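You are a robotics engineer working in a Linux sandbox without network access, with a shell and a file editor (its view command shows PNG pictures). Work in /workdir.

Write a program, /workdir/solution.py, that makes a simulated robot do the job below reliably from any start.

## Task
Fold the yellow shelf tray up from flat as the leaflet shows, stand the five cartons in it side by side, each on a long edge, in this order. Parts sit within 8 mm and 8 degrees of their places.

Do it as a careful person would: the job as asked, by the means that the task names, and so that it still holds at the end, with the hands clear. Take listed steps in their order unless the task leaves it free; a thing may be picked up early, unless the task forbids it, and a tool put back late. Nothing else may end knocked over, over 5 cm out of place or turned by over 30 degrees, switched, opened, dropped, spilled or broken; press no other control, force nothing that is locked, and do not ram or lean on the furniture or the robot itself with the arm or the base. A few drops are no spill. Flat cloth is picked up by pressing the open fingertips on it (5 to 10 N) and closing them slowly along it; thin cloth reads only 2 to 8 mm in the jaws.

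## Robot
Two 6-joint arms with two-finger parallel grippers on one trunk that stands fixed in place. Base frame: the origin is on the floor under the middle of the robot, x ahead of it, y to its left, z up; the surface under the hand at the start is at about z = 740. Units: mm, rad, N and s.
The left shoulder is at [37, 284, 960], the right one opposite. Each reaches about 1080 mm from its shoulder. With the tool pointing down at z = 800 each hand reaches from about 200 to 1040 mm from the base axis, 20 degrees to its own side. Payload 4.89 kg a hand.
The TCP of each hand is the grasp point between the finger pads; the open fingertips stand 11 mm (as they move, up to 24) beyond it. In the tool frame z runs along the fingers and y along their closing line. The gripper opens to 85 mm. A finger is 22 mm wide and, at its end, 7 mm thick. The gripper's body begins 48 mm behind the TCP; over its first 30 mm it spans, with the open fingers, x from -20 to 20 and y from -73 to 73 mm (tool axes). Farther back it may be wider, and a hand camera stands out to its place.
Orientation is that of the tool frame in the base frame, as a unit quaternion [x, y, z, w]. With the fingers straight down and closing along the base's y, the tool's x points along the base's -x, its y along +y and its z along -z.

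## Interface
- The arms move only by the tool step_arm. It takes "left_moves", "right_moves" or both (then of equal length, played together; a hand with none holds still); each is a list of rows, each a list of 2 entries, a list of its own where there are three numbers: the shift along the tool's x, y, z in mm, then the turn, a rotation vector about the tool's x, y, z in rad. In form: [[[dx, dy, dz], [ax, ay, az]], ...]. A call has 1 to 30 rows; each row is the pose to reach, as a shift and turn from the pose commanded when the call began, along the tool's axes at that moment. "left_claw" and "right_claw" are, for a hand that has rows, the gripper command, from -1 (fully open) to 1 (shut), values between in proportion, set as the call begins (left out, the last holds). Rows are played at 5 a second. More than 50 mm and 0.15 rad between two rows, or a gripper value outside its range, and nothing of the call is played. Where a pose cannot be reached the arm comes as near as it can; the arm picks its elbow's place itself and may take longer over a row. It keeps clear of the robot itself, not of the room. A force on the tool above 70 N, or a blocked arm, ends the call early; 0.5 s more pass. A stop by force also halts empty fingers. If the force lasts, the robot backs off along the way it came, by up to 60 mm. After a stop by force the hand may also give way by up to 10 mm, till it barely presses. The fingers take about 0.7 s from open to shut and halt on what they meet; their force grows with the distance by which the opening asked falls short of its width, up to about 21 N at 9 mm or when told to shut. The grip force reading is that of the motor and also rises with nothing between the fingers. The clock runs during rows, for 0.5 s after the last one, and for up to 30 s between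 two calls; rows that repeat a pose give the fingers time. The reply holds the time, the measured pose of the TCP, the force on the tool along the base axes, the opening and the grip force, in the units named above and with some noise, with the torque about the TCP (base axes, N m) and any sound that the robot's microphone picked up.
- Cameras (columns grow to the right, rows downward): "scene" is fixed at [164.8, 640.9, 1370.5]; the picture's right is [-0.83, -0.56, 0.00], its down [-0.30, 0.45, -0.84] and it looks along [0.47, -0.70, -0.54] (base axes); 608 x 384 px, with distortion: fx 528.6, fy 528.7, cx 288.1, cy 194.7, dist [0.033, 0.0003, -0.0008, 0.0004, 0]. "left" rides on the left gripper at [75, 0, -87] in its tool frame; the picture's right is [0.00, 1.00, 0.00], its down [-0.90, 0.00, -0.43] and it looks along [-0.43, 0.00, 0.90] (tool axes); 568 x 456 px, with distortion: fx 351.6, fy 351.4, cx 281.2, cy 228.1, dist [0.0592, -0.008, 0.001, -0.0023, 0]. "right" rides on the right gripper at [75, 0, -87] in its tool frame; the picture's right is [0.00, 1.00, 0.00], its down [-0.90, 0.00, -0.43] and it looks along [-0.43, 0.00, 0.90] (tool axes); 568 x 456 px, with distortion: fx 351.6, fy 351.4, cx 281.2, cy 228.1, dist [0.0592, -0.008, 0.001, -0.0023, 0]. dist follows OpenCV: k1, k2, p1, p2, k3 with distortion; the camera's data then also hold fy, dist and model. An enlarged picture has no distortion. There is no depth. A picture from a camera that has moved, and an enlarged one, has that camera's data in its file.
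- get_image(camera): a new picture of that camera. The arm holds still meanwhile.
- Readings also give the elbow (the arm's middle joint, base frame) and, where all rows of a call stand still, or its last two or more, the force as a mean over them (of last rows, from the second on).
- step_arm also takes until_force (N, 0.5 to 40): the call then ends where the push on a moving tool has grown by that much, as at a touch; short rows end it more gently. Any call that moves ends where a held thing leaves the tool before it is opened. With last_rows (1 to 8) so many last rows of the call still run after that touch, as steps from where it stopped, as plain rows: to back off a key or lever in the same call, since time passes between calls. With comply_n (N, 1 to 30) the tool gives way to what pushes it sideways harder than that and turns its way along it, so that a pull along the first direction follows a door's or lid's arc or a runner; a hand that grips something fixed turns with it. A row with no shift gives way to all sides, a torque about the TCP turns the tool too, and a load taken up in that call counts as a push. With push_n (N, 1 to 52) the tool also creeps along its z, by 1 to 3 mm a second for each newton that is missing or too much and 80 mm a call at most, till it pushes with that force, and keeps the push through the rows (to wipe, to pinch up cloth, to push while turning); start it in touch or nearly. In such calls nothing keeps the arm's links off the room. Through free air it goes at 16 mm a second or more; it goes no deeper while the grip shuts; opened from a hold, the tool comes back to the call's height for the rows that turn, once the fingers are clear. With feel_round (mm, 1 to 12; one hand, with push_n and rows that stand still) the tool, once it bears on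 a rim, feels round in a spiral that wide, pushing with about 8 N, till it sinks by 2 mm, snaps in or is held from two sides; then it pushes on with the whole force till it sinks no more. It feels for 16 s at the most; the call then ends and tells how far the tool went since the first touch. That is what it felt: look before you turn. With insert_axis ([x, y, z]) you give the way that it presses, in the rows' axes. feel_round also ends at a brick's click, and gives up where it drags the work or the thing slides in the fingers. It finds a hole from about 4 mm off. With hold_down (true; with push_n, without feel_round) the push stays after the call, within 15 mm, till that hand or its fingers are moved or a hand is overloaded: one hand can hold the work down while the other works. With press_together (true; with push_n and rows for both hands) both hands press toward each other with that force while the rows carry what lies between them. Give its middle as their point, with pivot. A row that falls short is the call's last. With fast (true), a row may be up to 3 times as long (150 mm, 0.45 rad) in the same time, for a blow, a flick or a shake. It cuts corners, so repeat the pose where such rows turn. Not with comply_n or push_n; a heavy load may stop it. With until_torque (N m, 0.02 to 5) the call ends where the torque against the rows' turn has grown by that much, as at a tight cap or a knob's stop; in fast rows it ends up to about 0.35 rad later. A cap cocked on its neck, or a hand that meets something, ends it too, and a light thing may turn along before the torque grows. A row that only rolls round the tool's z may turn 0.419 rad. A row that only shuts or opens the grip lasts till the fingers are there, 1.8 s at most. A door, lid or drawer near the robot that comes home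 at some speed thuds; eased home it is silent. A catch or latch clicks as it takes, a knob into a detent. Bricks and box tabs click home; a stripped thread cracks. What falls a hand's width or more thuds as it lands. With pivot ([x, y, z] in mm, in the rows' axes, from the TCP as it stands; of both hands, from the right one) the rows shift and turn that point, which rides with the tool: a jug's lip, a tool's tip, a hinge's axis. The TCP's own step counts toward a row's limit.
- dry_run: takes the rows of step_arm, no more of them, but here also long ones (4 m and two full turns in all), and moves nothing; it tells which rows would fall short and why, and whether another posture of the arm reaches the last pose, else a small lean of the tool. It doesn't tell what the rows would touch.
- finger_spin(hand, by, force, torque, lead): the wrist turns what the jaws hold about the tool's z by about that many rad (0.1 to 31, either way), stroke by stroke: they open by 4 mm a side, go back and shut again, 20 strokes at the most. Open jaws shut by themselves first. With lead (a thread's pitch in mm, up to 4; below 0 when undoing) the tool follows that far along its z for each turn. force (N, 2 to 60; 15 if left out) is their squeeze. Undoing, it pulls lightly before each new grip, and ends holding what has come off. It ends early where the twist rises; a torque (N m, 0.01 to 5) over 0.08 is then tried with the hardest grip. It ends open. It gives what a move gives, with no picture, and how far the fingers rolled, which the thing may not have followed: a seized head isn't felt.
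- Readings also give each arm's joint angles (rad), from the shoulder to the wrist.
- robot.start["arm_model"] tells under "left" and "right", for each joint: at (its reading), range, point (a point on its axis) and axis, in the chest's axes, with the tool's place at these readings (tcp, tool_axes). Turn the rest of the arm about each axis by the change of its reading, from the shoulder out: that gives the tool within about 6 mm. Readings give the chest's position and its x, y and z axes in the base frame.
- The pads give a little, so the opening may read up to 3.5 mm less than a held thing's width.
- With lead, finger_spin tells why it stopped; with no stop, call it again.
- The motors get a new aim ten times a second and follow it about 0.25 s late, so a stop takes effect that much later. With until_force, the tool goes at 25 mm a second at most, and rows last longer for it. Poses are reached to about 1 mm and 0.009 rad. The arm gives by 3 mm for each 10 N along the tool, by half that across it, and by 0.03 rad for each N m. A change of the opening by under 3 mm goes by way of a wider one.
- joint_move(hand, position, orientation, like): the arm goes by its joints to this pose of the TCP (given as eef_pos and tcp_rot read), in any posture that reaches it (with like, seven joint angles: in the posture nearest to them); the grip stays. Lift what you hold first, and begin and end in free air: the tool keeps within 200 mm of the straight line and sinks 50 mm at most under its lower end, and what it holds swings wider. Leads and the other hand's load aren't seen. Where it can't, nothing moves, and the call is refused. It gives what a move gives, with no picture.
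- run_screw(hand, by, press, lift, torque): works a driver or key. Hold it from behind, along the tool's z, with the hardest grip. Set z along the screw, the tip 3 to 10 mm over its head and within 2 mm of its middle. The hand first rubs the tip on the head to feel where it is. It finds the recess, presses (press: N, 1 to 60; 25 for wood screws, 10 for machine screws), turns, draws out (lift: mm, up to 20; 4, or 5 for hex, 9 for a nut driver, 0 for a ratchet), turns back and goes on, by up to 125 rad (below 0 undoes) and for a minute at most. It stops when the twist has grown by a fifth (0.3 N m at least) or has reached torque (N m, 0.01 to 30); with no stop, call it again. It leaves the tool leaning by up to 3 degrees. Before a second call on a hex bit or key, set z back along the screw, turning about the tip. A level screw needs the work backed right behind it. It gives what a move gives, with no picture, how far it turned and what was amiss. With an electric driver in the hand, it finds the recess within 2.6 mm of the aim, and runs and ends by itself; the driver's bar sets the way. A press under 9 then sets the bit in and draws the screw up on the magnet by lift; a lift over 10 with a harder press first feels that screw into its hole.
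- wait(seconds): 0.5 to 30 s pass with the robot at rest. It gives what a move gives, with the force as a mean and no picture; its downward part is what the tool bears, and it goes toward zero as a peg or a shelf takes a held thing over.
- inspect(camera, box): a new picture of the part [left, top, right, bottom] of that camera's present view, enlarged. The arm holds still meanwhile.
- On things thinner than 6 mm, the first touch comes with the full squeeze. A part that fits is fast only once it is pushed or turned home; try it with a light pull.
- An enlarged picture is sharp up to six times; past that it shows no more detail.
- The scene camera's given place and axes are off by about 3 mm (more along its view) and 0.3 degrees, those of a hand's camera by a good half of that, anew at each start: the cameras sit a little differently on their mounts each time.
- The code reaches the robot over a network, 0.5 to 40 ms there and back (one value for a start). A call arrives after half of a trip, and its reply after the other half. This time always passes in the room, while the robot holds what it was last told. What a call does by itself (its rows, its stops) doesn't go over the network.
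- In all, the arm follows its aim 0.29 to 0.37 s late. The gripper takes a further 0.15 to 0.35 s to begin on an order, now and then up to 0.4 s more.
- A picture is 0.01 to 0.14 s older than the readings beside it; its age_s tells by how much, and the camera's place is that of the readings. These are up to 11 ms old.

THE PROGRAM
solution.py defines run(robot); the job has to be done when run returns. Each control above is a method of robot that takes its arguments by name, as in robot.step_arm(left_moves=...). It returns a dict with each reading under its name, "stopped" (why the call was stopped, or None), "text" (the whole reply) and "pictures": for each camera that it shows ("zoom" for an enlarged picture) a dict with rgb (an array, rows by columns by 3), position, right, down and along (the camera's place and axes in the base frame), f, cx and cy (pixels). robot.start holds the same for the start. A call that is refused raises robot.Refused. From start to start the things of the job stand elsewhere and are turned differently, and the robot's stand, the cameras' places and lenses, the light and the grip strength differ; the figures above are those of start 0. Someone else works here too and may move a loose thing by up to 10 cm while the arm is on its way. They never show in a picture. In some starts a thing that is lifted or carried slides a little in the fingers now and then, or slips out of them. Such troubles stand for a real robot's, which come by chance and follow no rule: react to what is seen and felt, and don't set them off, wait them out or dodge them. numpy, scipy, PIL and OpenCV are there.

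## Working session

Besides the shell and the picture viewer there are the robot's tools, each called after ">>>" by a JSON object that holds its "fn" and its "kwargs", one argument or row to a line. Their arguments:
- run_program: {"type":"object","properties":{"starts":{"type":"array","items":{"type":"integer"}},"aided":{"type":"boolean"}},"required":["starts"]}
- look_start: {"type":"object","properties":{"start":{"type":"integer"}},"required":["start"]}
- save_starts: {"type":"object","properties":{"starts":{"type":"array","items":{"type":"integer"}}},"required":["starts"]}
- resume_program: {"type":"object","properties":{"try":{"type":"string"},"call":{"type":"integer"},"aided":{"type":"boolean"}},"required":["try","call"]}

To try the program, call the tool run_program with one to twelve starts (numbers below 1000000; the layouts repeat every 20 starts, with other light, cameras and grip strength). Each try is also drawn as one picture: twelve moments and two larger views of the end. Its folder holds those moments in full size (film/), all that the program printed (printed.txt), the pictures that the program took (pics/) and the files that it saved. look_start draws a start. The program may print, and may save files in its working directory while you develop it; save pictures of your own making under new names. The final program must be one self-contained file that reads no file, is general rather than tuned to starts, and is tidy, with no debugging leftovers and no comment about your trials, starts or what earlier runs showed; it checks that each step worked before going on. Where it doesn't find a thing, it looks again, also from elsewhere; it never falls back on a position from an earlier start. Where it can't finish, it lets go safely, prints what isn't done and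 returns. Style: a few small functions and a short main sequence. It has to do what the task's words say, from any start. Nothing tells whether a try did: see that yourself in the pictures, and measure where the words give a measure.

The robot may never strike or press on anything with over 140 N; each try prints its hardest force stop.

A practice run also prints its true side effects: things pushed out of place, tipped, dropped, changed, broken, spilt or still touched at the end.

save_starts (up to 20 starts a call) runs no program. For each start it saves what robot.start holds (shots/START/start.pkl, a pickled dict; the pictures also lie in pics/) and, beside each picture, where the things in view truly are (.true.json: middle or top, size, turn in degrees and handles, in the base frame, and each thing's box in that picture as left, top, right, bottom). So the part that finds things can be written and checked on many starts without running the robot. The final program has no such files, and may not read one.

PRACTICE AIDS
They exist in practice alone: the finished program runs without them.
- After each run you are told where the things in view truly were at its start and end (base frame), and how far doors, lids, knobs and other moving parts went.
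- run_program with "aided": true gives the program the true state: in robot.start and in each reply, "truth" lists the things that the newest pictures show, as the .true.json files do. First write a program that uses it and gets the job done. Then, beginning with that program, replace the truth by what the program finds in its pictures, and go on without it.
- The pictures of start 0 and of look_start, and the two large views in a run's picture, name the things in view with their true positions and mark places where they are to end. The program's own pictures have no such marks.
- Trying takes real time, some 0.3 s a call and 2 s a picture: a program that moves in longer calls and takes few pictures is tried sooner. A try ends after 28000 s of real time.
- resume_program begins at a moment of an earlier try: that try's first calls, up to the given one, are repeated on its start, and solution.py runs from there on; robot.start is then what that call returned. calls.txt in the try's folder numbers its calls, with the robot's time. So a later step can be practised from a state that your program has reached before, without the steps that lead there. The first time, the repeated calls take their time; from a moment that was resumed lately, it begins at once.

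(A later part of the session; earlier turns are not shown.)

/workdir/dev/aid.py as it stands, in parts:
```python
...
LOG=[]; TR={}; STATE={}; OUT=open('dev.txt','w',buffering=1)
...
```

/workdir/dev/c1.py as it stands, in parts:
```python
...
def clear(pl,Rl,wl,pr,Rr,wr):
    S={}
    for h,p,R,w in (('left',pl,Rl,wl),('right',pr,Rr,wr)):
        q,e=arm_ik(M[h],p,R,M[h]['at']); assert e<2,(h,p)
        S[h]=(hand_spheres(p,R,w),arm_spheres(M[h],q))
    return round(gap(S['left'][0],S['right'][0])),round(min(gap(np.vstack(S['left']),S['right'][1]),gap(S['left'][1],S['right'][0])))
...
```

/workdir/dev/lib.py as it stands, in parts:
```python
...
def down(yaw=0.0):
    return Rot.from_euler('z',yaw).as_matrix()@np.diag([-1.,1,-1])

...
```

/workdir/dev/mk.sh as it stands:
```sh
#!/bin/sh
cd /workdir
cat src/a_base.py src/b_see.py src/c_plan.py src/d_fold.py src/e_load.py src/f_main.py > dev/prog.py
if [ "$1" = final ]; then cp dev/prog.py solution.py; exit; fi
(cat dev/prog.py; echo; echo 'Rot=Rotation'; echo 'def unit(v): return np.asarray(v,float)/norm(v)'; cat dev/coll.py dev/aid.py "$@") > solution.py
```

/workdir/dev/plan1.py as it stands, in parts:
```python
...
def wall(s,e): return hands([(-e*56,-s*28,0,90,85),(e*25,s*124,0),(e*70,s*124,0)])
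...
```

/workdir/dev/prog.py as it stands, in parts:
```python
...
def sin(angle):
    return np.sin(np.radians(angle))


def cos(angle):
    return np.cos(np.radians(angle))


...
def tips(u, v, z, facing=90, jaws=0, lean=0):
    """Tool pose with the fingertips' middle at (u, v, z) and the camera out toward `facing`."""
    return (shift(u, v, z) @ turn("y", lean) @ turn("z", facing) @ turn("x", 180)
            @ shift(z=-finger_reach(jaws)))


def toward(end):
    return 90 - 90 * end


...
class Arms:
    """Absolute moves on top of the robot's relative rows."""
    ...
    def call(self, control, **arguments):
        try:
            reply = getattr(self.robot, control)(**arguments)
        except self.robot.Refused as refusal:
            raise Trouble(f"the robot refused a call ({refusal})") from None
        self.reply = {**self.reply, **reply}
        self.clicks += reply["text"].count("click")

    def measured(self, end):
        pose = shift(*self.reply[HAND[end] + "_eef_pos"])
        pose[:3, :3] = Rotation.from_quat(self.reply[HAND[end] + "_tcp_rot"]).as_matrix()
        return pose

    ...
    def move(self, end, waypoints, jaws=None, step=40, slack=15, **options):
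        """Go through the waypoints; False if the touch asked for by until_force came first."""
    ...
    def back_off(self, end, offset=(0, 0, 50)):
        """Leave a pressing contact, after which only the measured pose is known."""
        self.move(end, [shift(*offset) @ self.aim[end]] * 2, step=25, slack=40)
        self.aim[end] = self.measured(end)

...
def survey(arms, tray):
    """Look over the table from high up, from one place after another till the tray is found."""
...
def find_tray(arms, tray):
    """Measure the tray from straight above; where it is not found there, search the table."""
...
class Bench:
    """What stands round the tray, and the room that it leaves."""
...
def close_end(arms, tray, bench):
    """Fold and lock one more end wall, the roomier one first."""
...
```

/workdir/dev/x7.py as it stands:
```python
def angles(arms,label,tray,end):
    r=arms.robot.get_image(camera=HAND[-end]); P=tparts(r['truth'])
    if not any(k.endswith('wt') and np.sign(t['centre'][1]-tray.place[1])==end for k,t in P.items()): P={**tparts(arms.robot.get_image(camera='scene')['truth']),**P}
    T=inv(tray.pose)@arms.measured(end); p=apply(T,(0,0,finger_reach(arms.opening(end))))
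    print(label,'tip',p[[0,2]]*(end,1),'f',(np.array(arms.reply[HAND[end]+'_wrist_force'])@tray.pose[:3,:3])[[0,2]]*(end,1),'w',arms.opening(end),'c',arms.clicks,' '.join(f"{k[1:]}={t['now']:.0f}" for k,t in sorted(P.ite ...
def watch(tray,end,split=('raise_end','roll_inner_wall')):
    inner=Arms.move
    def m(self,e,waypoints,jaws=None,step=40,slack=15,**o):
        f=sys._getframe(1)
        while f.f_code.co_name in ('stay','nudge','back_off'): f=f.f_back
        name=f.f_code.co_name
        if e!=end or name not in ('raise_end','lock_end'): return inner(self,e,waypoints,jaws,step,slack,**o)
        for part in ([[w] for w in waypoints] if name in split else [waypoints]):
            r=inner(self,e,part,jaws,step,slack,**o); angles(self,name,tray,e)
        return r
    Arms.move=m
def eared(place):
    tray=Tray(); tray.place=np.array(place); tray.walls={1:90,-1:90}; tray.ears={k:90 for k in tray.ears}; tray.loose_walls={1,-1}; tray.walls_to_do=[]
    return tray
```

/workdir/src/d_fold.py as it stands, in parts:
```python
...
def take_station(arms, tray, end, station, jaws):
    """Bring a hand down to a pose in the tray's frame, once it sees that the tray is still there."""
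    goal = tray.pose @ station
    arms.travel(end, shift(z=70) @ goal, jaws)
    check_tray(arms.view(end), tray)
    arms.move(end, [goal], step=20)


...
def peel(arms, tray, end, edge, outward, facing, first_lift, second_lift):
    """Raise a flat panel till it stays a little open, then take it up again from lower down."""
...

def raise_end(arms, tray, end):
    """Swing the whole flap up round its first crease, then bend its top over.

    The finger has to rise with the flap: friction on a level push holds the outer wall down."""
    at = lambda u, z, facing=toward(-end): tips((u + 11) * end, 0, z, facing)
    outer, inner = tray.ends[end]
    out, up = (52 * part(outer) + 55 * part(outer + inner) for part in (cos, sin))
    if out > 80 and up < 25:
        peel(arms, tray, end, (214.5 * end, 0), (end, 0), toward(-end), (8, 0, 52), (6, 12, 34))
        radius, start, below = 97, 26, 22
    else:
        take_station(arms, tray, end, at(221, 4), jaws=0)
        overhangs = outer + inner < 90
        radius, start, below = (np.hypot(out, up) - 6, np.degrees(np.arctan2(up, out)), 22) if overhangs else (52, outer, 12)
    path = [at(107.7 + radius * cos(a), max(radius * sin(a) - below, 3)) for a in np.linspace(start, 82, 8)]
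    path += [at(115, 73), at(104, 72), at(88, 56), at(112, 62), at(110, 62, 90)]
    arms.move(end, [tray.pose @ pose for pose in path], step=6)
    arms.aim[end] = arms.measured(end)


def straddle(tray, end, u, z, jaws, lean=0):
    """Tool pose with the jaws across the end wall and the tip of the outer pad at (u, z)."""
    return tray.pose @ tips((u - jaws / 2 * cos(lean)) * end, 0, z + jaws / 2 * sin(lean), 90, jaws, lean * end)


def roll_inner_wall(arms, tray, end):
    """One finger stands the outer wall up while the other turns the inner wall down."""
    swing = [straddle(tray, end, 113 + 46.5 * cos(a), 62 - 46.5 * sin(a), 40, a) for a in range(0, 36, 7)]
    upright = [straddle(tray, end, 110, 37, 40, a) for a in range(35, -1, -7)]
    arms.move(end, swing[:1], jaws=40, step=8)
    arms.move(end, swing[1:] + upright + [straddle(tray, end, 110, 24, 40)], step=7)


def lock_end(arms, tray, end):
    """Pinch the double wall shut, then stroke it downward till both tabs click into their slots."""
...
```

```bash
cd /workdir; cut -c1-150 runs/053_start59/dev.txt | sed 's/ be=[0-9]*//; s/ fe=[0-9]*//'
```

```text
524 tray [729.  -28.5  89.4] err [-1.   0.5  0.1] walls [90.5 90. ] ends [  0.   0.  44. 108.] ears [98, 89, 90, 90] clicks 0 | bw=90 fw=91 lbe=89 lfe
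raise_end tip [123.1  50. ] f [-0.8  0.6] w 0.0 c 0 iw=77 ow=87 wt=29
raise_end tip [121.8  55.6] f [0.8 0.6] w 0.0 c 0 iw=77 ow=87 wt=29
raise_end tip [118.6  55.4] f [1.9 0.4] w 0.0 c 0 iw=77 ow=90 wt=29
raise_end tip [117.1  56. ] f [6.5 1.3] w 0.0 c 0 iw=77 ow=91 wt=42
raise_end tip [112.5  57.1] f [1.5 2.7] w 0.0 c 0 iw=77 ow=90 wt=38
raise_end tip [111.   56.3] f [3.6 6.1] w 0.0 c 0 iw=77 ow=91 wt=47
raise_end tip [108.9  55.8] f [4.6 7.6] w 0.0 c 0 iw=77 ow=91 wt=59
raise_end tip [108.   53.7] f [5.  9.2] w 0.0 c 0 iw=76 ow=91 wt=86
raise_end tip [122.7  61.1] f [ 0.3 -0.1] w 0.0 c 0 iw=73 ow=52 wt=42
raise_end tip [121.  61.] f [ 0.2 -0.3] w 0.0 c 0 iw=73 ow=52 wt=42
lock_end tip [94.  22.9] f [1.3 0.8] w 30.3 c 0 iw=92 ow=90 wt=50
lock_end tip [99.2 15. ] f [1.1 0.7] w 21.1 c 0 iw=103 ow=90 wt=56
lock_end tip [103.4  13.8] f [4.1 1.8] w 11.7 c 0 iw=112 ow=90 wt=60
lock_end tip [106.5  12.1] f [2.4 0.4] w 6.4 c 0 iw=118 ow=90 wt=62
lock_end tip [105.9  12.6] f [0.  0.6] w 14.6 c 0 iw=112 ow=90 wt=61
lock_end tip [105.4  28.9] f [-0.5  0.9] w 14.6 c 0 iw=111 ow=89 wt=55
lock_end tip [106.4  28.6] f [2.5 0.9] w 6.3 c 0 iw=120 ow=90 wt=60
lock_end tip [106.4  18.2] f [ 3.5 11.5] w 6.3 c 0 iw=119 ow=90 wt=61
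lock_end tip [106.2  18. ] f [-1.2 -0.4] w 13.9 c 0 iw=113 ow=90 wt=60
lock_end tip [106.2  28.8] f [-0.6 -0.6] w 13.9 c 0 iw=114 ow=90 wt=55
lock_end tip [106.7  28.6] f [-0.8 -0.6] w 6.6 c 0 iw=120 ow=90 wt=59
lock_end tip [106.5  18.6] f [ 1.  10.8] w 6.6 c 0 iw=119 ow=90 wt=61
lock_end tip [106.6  18.6] f [-0.9 -0.5] w 14.1 c 0 iw=113 ow=90 wt=60
lock_end tip [106.2  28.6] f [-1.5 -0.1] w 14.1 c 0 iw=113 ow=90 wt=56
lock_end tip [106.5  28.5] f [ 2.7 -0.2] w 6.5 c 0 iw=120 ow=90 wt=59
lock_end tip [106.5  17.8] f [ 2.6 10.5] w 6.5 c 0 iw=119 ow=90 wt=60
lock_end tip [106.3  17.9] f [-1.  -0.8] w 22.0 c 0 iw=108 ow=89 wt=59
lock_end tip [104.9  73.6] f [-0.6 -0.1] w 21.4 c 0 iw=76 ow=52 wt=40
615 tray [731.  -29.5  89.2] err [-1.   0.5  0.3] walls [90. 90.] ends [  0.   0.  45. 115.] ears [96, 89, 90, 90] clicks 0 | bw=89 fw=90 lbe=89 liw=7
```

```bash
cd /workdir; python - <<'E'
p='src/d_fold.py'; s=open(p).read()
old=s[s.index('def raise_end'):s.index('def straddle')]
new='''def behind_end(tray, end, places):
    """Tool poses with the edge of the shut fingertips at each (u, z), outside the end wall."""
    return [tray.pose @ tips((u + 11) * end, 0, max(z, 3), toward(-end)) for u, z in places]


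def raise_end(arms, tray, end):
    """Swing the whole flap up round its first crease, and bend it till it no longer hangs outward.

    The finger has to rise with the flap: friction on a level push holds the outer wall down."""
    outer, inner = tray.ends[end]
    out, up = (52 * part(outer) + 55 * part(outer + inner) for part in (cos, sin))
    if out > 80 and up < 25:
        peel(arms, tray, end, (214.5 * end, 0), (end, 0), toward(-end), (8, 0, 52), (6, 12, 34))
        radius, start = 97, 26
    else:
        take_station(arms, tray, end, tips(232 * end, 0, 4, toward(-end)), jaws=0)
        radius, start = np.hypot(out, up) - 6, np.degrees(np.arctan2(up, out))
    if outer + inner < 90:
        arc = [(107.7 + radius * cos(a), radius * sin(a) - 22) for a in np.linspace(start, 82, 8)]
        arms.move(end, behind_end(tray, end, arc + [(115, 73), (104, 72), (90, 60), (112, 64), (165, 64)]), step=6)
        arms.move(end, behind_end(tray, end, [(165, 24)]), step=15)
        tray.ends[end] = [40, 60]


def crease_ridge(arms, tray, end):
    """Stand the outer wall up and wipe over its top, lest the inner crease alone take all the bend."""
    arc = [(107.7 + 52 * cos(a), 52 * sin(a) - 12) for a in np.linspace(tray.ends[end][0], 82, 8)]
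    arms.move(end, behind_end(tray, end, arc + [(110, 50), (109, 58)]), step=6)
    arms.move(end, behind_end(tray, end, [(102, 58), (97, 49)]), step=3)
    arms.call("wait", seconds=5)
    arms.move(end, behind_end(tray, end, [(112, 62)]) + [tray.pose @ tips(121 * end, 0, 62)], step=6)
    arms.aim[end] = arms.measured(end)


'''
s=s.replace(old,new).replace('''        raise_end(arms, tray, end)
''','''        raise_end(arms, tray, end)
        crease_ridge(arms, tray, end)
''')
open(p,'w').write(s)
E
sed -i "s/('raise_end','lock_end')/('raise_end','lock_end','crease_ridge')/; s/split=('raise_end','roll_inner_wall')/split=('raise_end','crease_ridge')/" dev/x7.py
cat > dev/x8.py <<'E'

def run(robot):
    arms=Arms(robot); tray=eared([726.3,-28.2,89.7]); tray.loose_ends={-1}; tray.ends[-1]=[40,60]; end=-1; bench=Bench(); plain=Arms.move
    try:
        angles(arms,'start',tray,end); watch(tray,end)
        arms.move(end, behind_end(tray, end, [(112, 64), (165, 64),(165,24)]), step=6); angles(arms,'rest',tray,end)
        crease_ridge(arms,tray,end); roll_inner_wall(arms,tray,end); lock_end(arms,tray,end); tray.ends[end]=[90,180]; arms.back_off(-end)
        find_tray(arms,tray); Arms.move=plain
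        tray.tabs[-1]=arms.clicks or 0.1; tray.loose_ends.clear(); p=tray.place
        bench.leaflet=survey(arms,tray); tray.place=p; bench.front=440; watch(tray,1)
        close_end(arms,tray,bench)
    finally: pickle.dump(LOG,open('log.pkl','wb'))
E
dev/mk.sh dev/x7.py dev/x8.py; grep -n " right m/raise_end" runs/049_start59/trace.txt | cut -c1-90 | tail -5; awk '$2>474 && $2<484' runs/049_start59/calls.txt | tr '\n' ';'
```

```text
26:476 right m/raise_end/fold_end/run p=[ 725.8 -154.3   98.1] f=[0.2, -1.0, 0.7] w=0.0 c=
27:477 right m/raise_end/fold_end/run p=[ 725.6 -143.5   96.5] f=[-0.4, -1.2, 2.2] w=0.0 c
28:478 right m/raise_end/fold_end/run p=[ 725.2 -126.5   81.9] f=[-1.5, 0.3, 3.4] w=0.0 c=
29:480 right m/raise_end/fold_end/run p=[ 725.  -151.4   87.2] f=[-1.1, -0.5, 1.5] w=0.0 c
30:483 right m/raise_end/fold_end/run p=[ 726.  -149.4   86.8] f=[0.5, -1.0, 1.5] w=0.0 c=
255 475.0 s step_arm;256 475.0 s get_image;257 476.0 s step_arm;258 476.0 s get_image;259 477.0 s step_arm;260 477.0 s get_image;261 478.4 s step_arm;262 478.4 s get_image;263 480.0 s step_arm;264 480.1 s get_image;265 483.3 s step_arm;266 483.3 s get_image;
```

>>> {"fn": "resume_program", "kwargs": {
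  "try": "049_start59",
  "call": 261,
  "aided": true
}}

```text
start 59: the program ran to its end; ended at 685 s after 186 calls; force stops 0; side effects: none; picture: runs/054_start59/film.png
truly, at the start (base frame, mm): yellow shelf tray middle [615.0, -15.0, 741.0], turned 114.0 degrees; sealed battery carton middle [634.0, 376.0, 800.0], turned 35.0 degrees; sealed battery carton middle [666.0, 330.0, 800.0], turned 35.0 degrees; sealed battery carton middle [698.0, 285.0, 800.0], turned 35.0 degrees; sealed battery carton middle [519.0, -304.0, 800.0], turned 13.0 degrees; sealed battery carton middle [531.0, -358.0, 800.0], turned 13.0 degrees; yellow shelf tray left inner wall middle [693.0, -189.0, 741.0], turned to -0.0 degrees (shut 90.0, open 0.0); yellow shelf tray left wall top middle [682.0, -163.0, 741.0], turned to -0.0 degrees (shut 90.0, open 0.0); yellow shelf tray left back ear middle [596.0, -166.0, 741.0], turned to 0.0 degrees (shut 90.0, open 0.0); yellow shelf tray left outer wall middle [670.0, -137.0, 741.0], turned to 0.0 degrees (shut 90.0, open 0.0); yellow shelf tray left front ear middle [740.0, -101.0, 741.0], turned to -0.0 degrees (shut 90.0, open 0.0); carton comb middle [525.0, -331.0, 755.0], turned -77.0 degrees; carton comb middle [666.0, 330.0, 755.0], turned -55.0 degrees; yellow shelf tray right inner wall middle [536.0, 158.0, 741.0], turned to -0.0 degrees (shut 90.0, open 0.0); yellow shelf tray back wall middle [541.0, -49.0, 741.0], turned to -0.0 degrees (shut 90.0, open 0.0); yellow shelf tray right wall top middle [548.0, 132.0, 741.0], turned to -0.0 degrees (shut 90.0, open 0.0)
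truly, at the end (base frame, mm): yellow shelf tray middle [733.0, -28.0, 741.0], turned 90.0 degrees; sealed battery carton middle [634.0, 376.0, 800.0], turned 35.0 degrees; sealed battery carton middle [666.0, 330.0, 800.0], turned 35.0 degrees; sealed battery carton middle [698.0, 285.0, 800.0], turned 35.0 degrees; sealed battery carton middle [519.0, -304.0, 800.0], turned 13.0 degrees; sealed battery carton middle [531.0, -358.0, 800.0], turned 13.0 degrees; yellow shelf tray left wall top middle [732.0, -134.0, 793.0], turned to 88.5 degrees (shut 90.0, open 0.0); yellow shelf tray right wall top middle [733.0, 78.0, 793.0], turned to 87.8 degrees (shut 90.0, open 0.0); yellow shelf tray back wall middle [677.0, -28.0, 767.0], turned to 88.7 degrees (shut 90.0, open 0.0); yellow shelf tray front wall middle [788.0, -28.0, 767.0], turned to 90.1 degrees (shut 90.0, open 0.0); yellow shelf tray left inner wall middle [732.0, -131.0, 768.0], turned to 90.7 degrees (shut 90.0, open 0.0); yellow shelf tray left back ear middle [701.0, -133.0, 766.0], turned to 89.5 degrees (shut 90.0, open 0.0); yellow shelf tray right inner wall middle [733.0, 75.0, 768.0], turned to 92.6 degrees (shut 90.0, open 0.0); yellow shelf tray left outer wall middle [732.0, -136.0, 767.0], turned to 89.5 degrees (shut 90.0, open 0.0); yellow shelf tray right back ear middle [702.0, 78.0, 766.0], turned to 89.5 degrees (shut 90.0, open 0.0); yellow shelf tray right outer wall middle [733.0, 80.0, 767.0], turned to 89.5 degrees (shut 90.0, open 0.0)
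truly, parts that move: yellow shelf tray left inner wall turns from 90 (shut) to 0 (open) degrees: -0 at the start, -0 to 102.6 on the way, 90.7 at the end; yellow shelf tray left wall top turns from 90 (shut) to 0 (open) degrees: -0 at the start, -0 to 102 on the way, 88.5 at the end; yellow shelf tray left back ear turns from 90 (shut) to 0 (open) degrees: 0 at the start, 0 to 103.2 on the way, 89.5 at the end; yellow shelf tray left outer wall turns from 90 (shut) to 0 (open) degrees: 0 at the start, -0.1 to 90.9 on the way, 89.5 at the end; yellow shelf tray left front ear turns from 90 (shut) to 0 (open) degrees: -0 at the start, -0 to 102.7 on the way, 89.5 at the end; yellow shelf tray right inner wall turns from 90 (shut) to 0 (open) degrees: -0 at the start, -0 to 105.1 on the way, 92.6 at the end; yellow shelf tray back wall turns from 90 (shut) to 0 (open) degrees: -0 at the start, -0 to 89.4 on the way, 88.7 at the end; yellow shelf tray right wall top turns from 90 (shut) to 0 (open) degrees: -0 at the start, -0 to 103.5 on the way, 87.8 at the end
```

```bash
cd /workdir; cut -c1-110 runs/054_start59/dev.txt | sed 's/ be=[0-9]*//; s/ fe=[0-9]*//; s/ w 0.[0-9] c//'
```

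```text
start tip [99.  57.5] f [0.8 2.6] 0 iw=41 ow=90 wt=47
rest tip [176.   22.1] f [-0.2  0.4] 0 iw=21 ow=44 wt=22
crease_ridge tip [158.3  20.2] f [-0.4  0.2] 0 iw=22 ow=49 wt=23
crease_ridge tip [155.2  24.3] f [1.1 0.1] 0 iw=22 ow=51 wt=23
crease_ridge tip [150.2  27.6] f [-0.3 -0.2] 0 iw=21 ow=55 wt=23
crease_ridge tip [146.3  31. ] f [0.3 0.1] 0 iw=21 ow=60 wt=23
crease_ridge tip [141.3  33.9] f [-0.2  0.4] 0 iw=21 ow=65 wt=23
crease_ridge tip [136.5  35.4] f [-0.6 -0.4] 0 iw=21 ow=71 wt=22
crease_ridge tip [131.   37.4] f [ 0.5 -0.4] 0 iw=21 ow=77 wt=22
crease_ridge tip [125.5  37.8] f [-0.3  1.4] 0 iw=21 ow=84 wt=22
crease_ridge tip [120.8  48. ] f [ 0.3 -0.9] 0 iw=21 ow=89 wt=22
crease_ridge tip [119.7  56.9] f [-0.5  0.4] 0 iw=21 ow=88 wt=22
crease_ridge tip [115.3  57. ] f [4.9 0.1] 0 iw=21 ow=91 wt=35
crease_ridge tip [109.5  53.6] f [ 5.7 11.8] 0 iw=21 ow=91 wt=90
crease_ridge tip [122.9  61.6] f [1.  0.1] 0 iw=21 ow=69 wt=57
crease_ridge tip [121.1  60.8] f [-0.7  0. ] 0 iw=24 ow=60 wt=63
lock_end tip [93.9 22.1] f [-0.9  1.6] w 30.3 c 0 iw=40 ow=90 wt=101
lock_end tip [98.7 14.4] f [-0.6  1.2] w 21.5 c 0 iw=56 ow=90 wt=102
lock_end tip [100.5  13.9] f [-4.2  3.8] w 17.0 c 0 iw=69 ow=89 wt=96
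lock_end tip [105.8  14.3] f [-0.7  3.5] w 6.1 c 0 iw=103 ow=90 wt=78
lock_end tip [105.8  14. ] f [ 0.2 -0.1] w 13.6 c 0 iw=97 ow=90 wt=82
lock_end tip [105.8  28.4] f [ 0.8 -0.2] w 13.6 c 0 iw=97 ow=90 wt=83
lock_end tip [105.9  28.1] f [-3.2  1.1] w 6.3 c 0 iw=98 ow=90 wt=83
lock_end tip [106.  19.] f [-1.4 12.3] w 6.3 c 2 iw=91 ow=90 wt=89
lock_end tip [106.3  19. ] f [-0.   0.9] w 21.8 c 2 iw=91 ow=90 wt=89
lock_end tip [106.3  72.4] f [ 0.2 -0.2] w 21.8 c 2 iw=91 ow=90 wt=89
539 tray [728.3 -29.4  89.1] err [-1.7 -1.4 -0.2] walls [91.  88.5] ends [  0.   0.  88. 180.] ears [95, 87, 9
raise_end tip [206.5  20.4] f [1.2 1.1] 2 iw=18 ow=0 wt=36
raise_end tip [199.5  32. ] f [1.3 0.1] 2 iw=18 ow=9 wt=36
raise_end tip [190.9  42.3] f [ 1.2 -0.1] 2 iw=17 ow=16 wt=37
raise_end tip [181.1  51.7] f [ 0.2 -0.2] 2 iw=17 ow=23 wt=39
raise_end tip [170.1  59.5] f [1.1 1. ] 2 iw=17 ow=30 wt=40
raise_end tip [158.3  65.8] f [1.1 0.1] 2 iw=16 ow=40 wt=41
raise_end tip [144.5  71.1] f [0.5 1.6] 2 iw=16 ow=53 wt=40
raise_end tip [132.   73.1] f [1.1 0.4] 2 iw=15 ow=64 wt=38
raise_end tip [126.   72.2] f [1.3 1.9] 2 iw=14 ow=71 wt=37
raise_end tip [114.3  71.1] f [0.8 1.3] 2 iw=13 ow=82 wt=36
raise_end tip [101.1  59.5] f [1.7 1.7] 2 iw=15 ow=90 wt=61
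raise_end tip [122.5  63.9] f [0.9 1.9] 2 iw=14 ow=72 wt=56
raise_end tip [175.3  63.1] f [-0.2  1.1] 2 iw=7 ow=44 wt=29
raise_end tip [175.2  22. ] f [-0.1  0.8] 2 iw=7 ow=44 wt=29
crease_ridge tip [158.8  20.9] f [ 0.2 -0.5] 2 iw=7 ow=53 wt=32
crease_ridge tip [155.1  24.9] f [-0.2 -0.4] 2 iw=7 ow=55 wt=31
crease_ridge tip [151.1  28.7] f [0.5 0.1] 2 iw=7 ow=57 wt=31
crease_ridge tip [146.2  31.6] f [ 0.6 -0.6] 2 iw=7 ow=61 wt=30
crease_ridge tip [141.7  34.2] f [ 2. -1.] 2 iw=7 ow=67 wt=30
crease_ridge tip [136.4  35.9] f [1.2 0.5] 2 iw=7 ow=73 wt=29
crease_ridge tip [131.9  38. ] f [ 0.7 -0.1] 2 iw=7 ow=78 wt=29
crease_ridge tip [126.5  38.9] f [-0.2 -0.1] 2 iw=7 ow=84 wt=29
crease_ridge tip [121.4  49.2] f [0.5 0.6] 2 iw=7 ow=90 wt=29
crease_ridge tip [120.4  57.4] f [ 0.9 -0.4] 2 iw=7 ow=88 wt=29
crease_ridge tip [115.7  57.1] f [4.6 2. ] 2 iw=7 ow=91 wt=49
crease_ridge tip [109.7  53.8] f [ 4.3 10.3] 2 iw=7 ow=91 wt=90
crease_ridge tip [123.7  61.5] f [0.4 0.6] 2 iw=7 ow=75 wt=58
crease_ridge tip [121.4  61.2] f [-0.4 -0.3] 2 iw=8 ow=68 wt=62
lock_end tip [95.  22.8] f [2.  2.4] w 30.1 c 2 iw=36 ow=90 wt=104
lock_end tip [100.   14.1] f [-1.7 -0.1] w 27.3 c 2 iw=53 ow=90 wt=103
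lock_end tip [101.7  14.4] f [-2.7  4.5] w 18.2 c 2 iw=63 ow=89 wt=100
lock_end tip [107.1  15. ] f [0.7 7.3] w 6.5 c 2 iw=105 ow=90 wt=75
lock_end tip [107.   15.1] f [0.6 0.8] w 14.3 c 2 iw=96 ow=90 wt=83
lock_end tip [107.5  27.7] f [-0.8  0.3] w 14.3 c 2 iw=96 ow=90 wt=83
lock_end tip [107.1  28.5] f [0.2 1.6] w 6.5 c 2 iw=96 ow=90 wt=85
lock_end tip [106.9  19.2] f [ 0.2 12. ] w 6.5 c 4 iw=93 ow=90 wt=88
lock_end tip [106.9  19.5] f [1. 0.] w 21.6 c 4 iw=93 ow=90 wt=88
lock_end tip [107.   72.6] f [0.1 0.3] w 21.6 c 4 iw=93 ow=90 wt=88
685 tray [731.  -28.7  89.7] err [-2.  -0.7 -0. ] walls [90.5 88.5] ends [ 90.  20.  88. 180.] ears [95, 87, 9
```

```bash
cd /workdir; ls; ls src dev; wc -l src/*; cat dev/mk.sh; cat dev/x6.py
```

```text
dev
pics
runs
shots
solution.py
src
start0
dev:
aid.py
both.py
c1.py
cand.pkl
coll.py
dry.py
e1.py
e2.py
e3.py
e4.py
e5.py
e6.py
e7.py
e8.py
e9.py
geo.py
grip.py
lay.py
ld.py
leaf.json
lib.py
mk.sh
o.png
plan1.py
prog.py
prog_old.py
q.py
sel.pkl
sheet.py
sheet0.png
sheet1.png
src_old1
stub.py
t1.py
t2.py
t3.py
tab.py
x0.py
x1.py
x2.py
x3.py
x4.py
x5.py
x6.py
x7.py
x8.py

src:
a_base.py
b_see.py
c_plan.py
d_fold.py
e_load.py
f_main.py
  200 src/a_base.py
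  333 src/b_see.py
  111 src/c_plan.py
  182 src/d_fold.py
  116 src/e_load.py
  127 src/f_main.py
 1069 total
#!/bin/sh
cd /workdir
cat src/a_base.py src/b_see.py src/c_plan.py src/d_fold.py src/e_load.py src/f_main.py > dev/prog.py
if [ "$1" = final ]; then cp dev/prog.py solution.py; exit; fi
(cat dev/prog.py; echo; echo 'Rot=Rotation'; echo 'def unit(v): return np.asarray(v,float)/norm(v)'; cat dev/coll.py dev/aid.py "$@") > solution.py

_stay=Arms.stay
def _s(self,end,rows=4,**o):
    if o.get('jaws')==THICK+4 and 1<=STATE['n']<=3:
        foot=self.carton.pose@shift(0,THICK/2,-TALL)
        self.move(end,[self.aim[end]@foot@turn('x',-a)@inv(foot) for a in (2,4,6.5)],step=3)
    return _stay(self,end,rows,**o)
Arms.stay=_s
_ss=stack_stands
def stack_stands(view,tray):
    r=_ss(view,tray); print('stack',tray.cartons,r,[(apply(inv(tray.pose),t['centre']).round(),t['tilt']) for t in tcartons(view.truth) if norm(np.subtract(t['centre'][:2],tray.place[:2]))<120],file=OUT); return r
```

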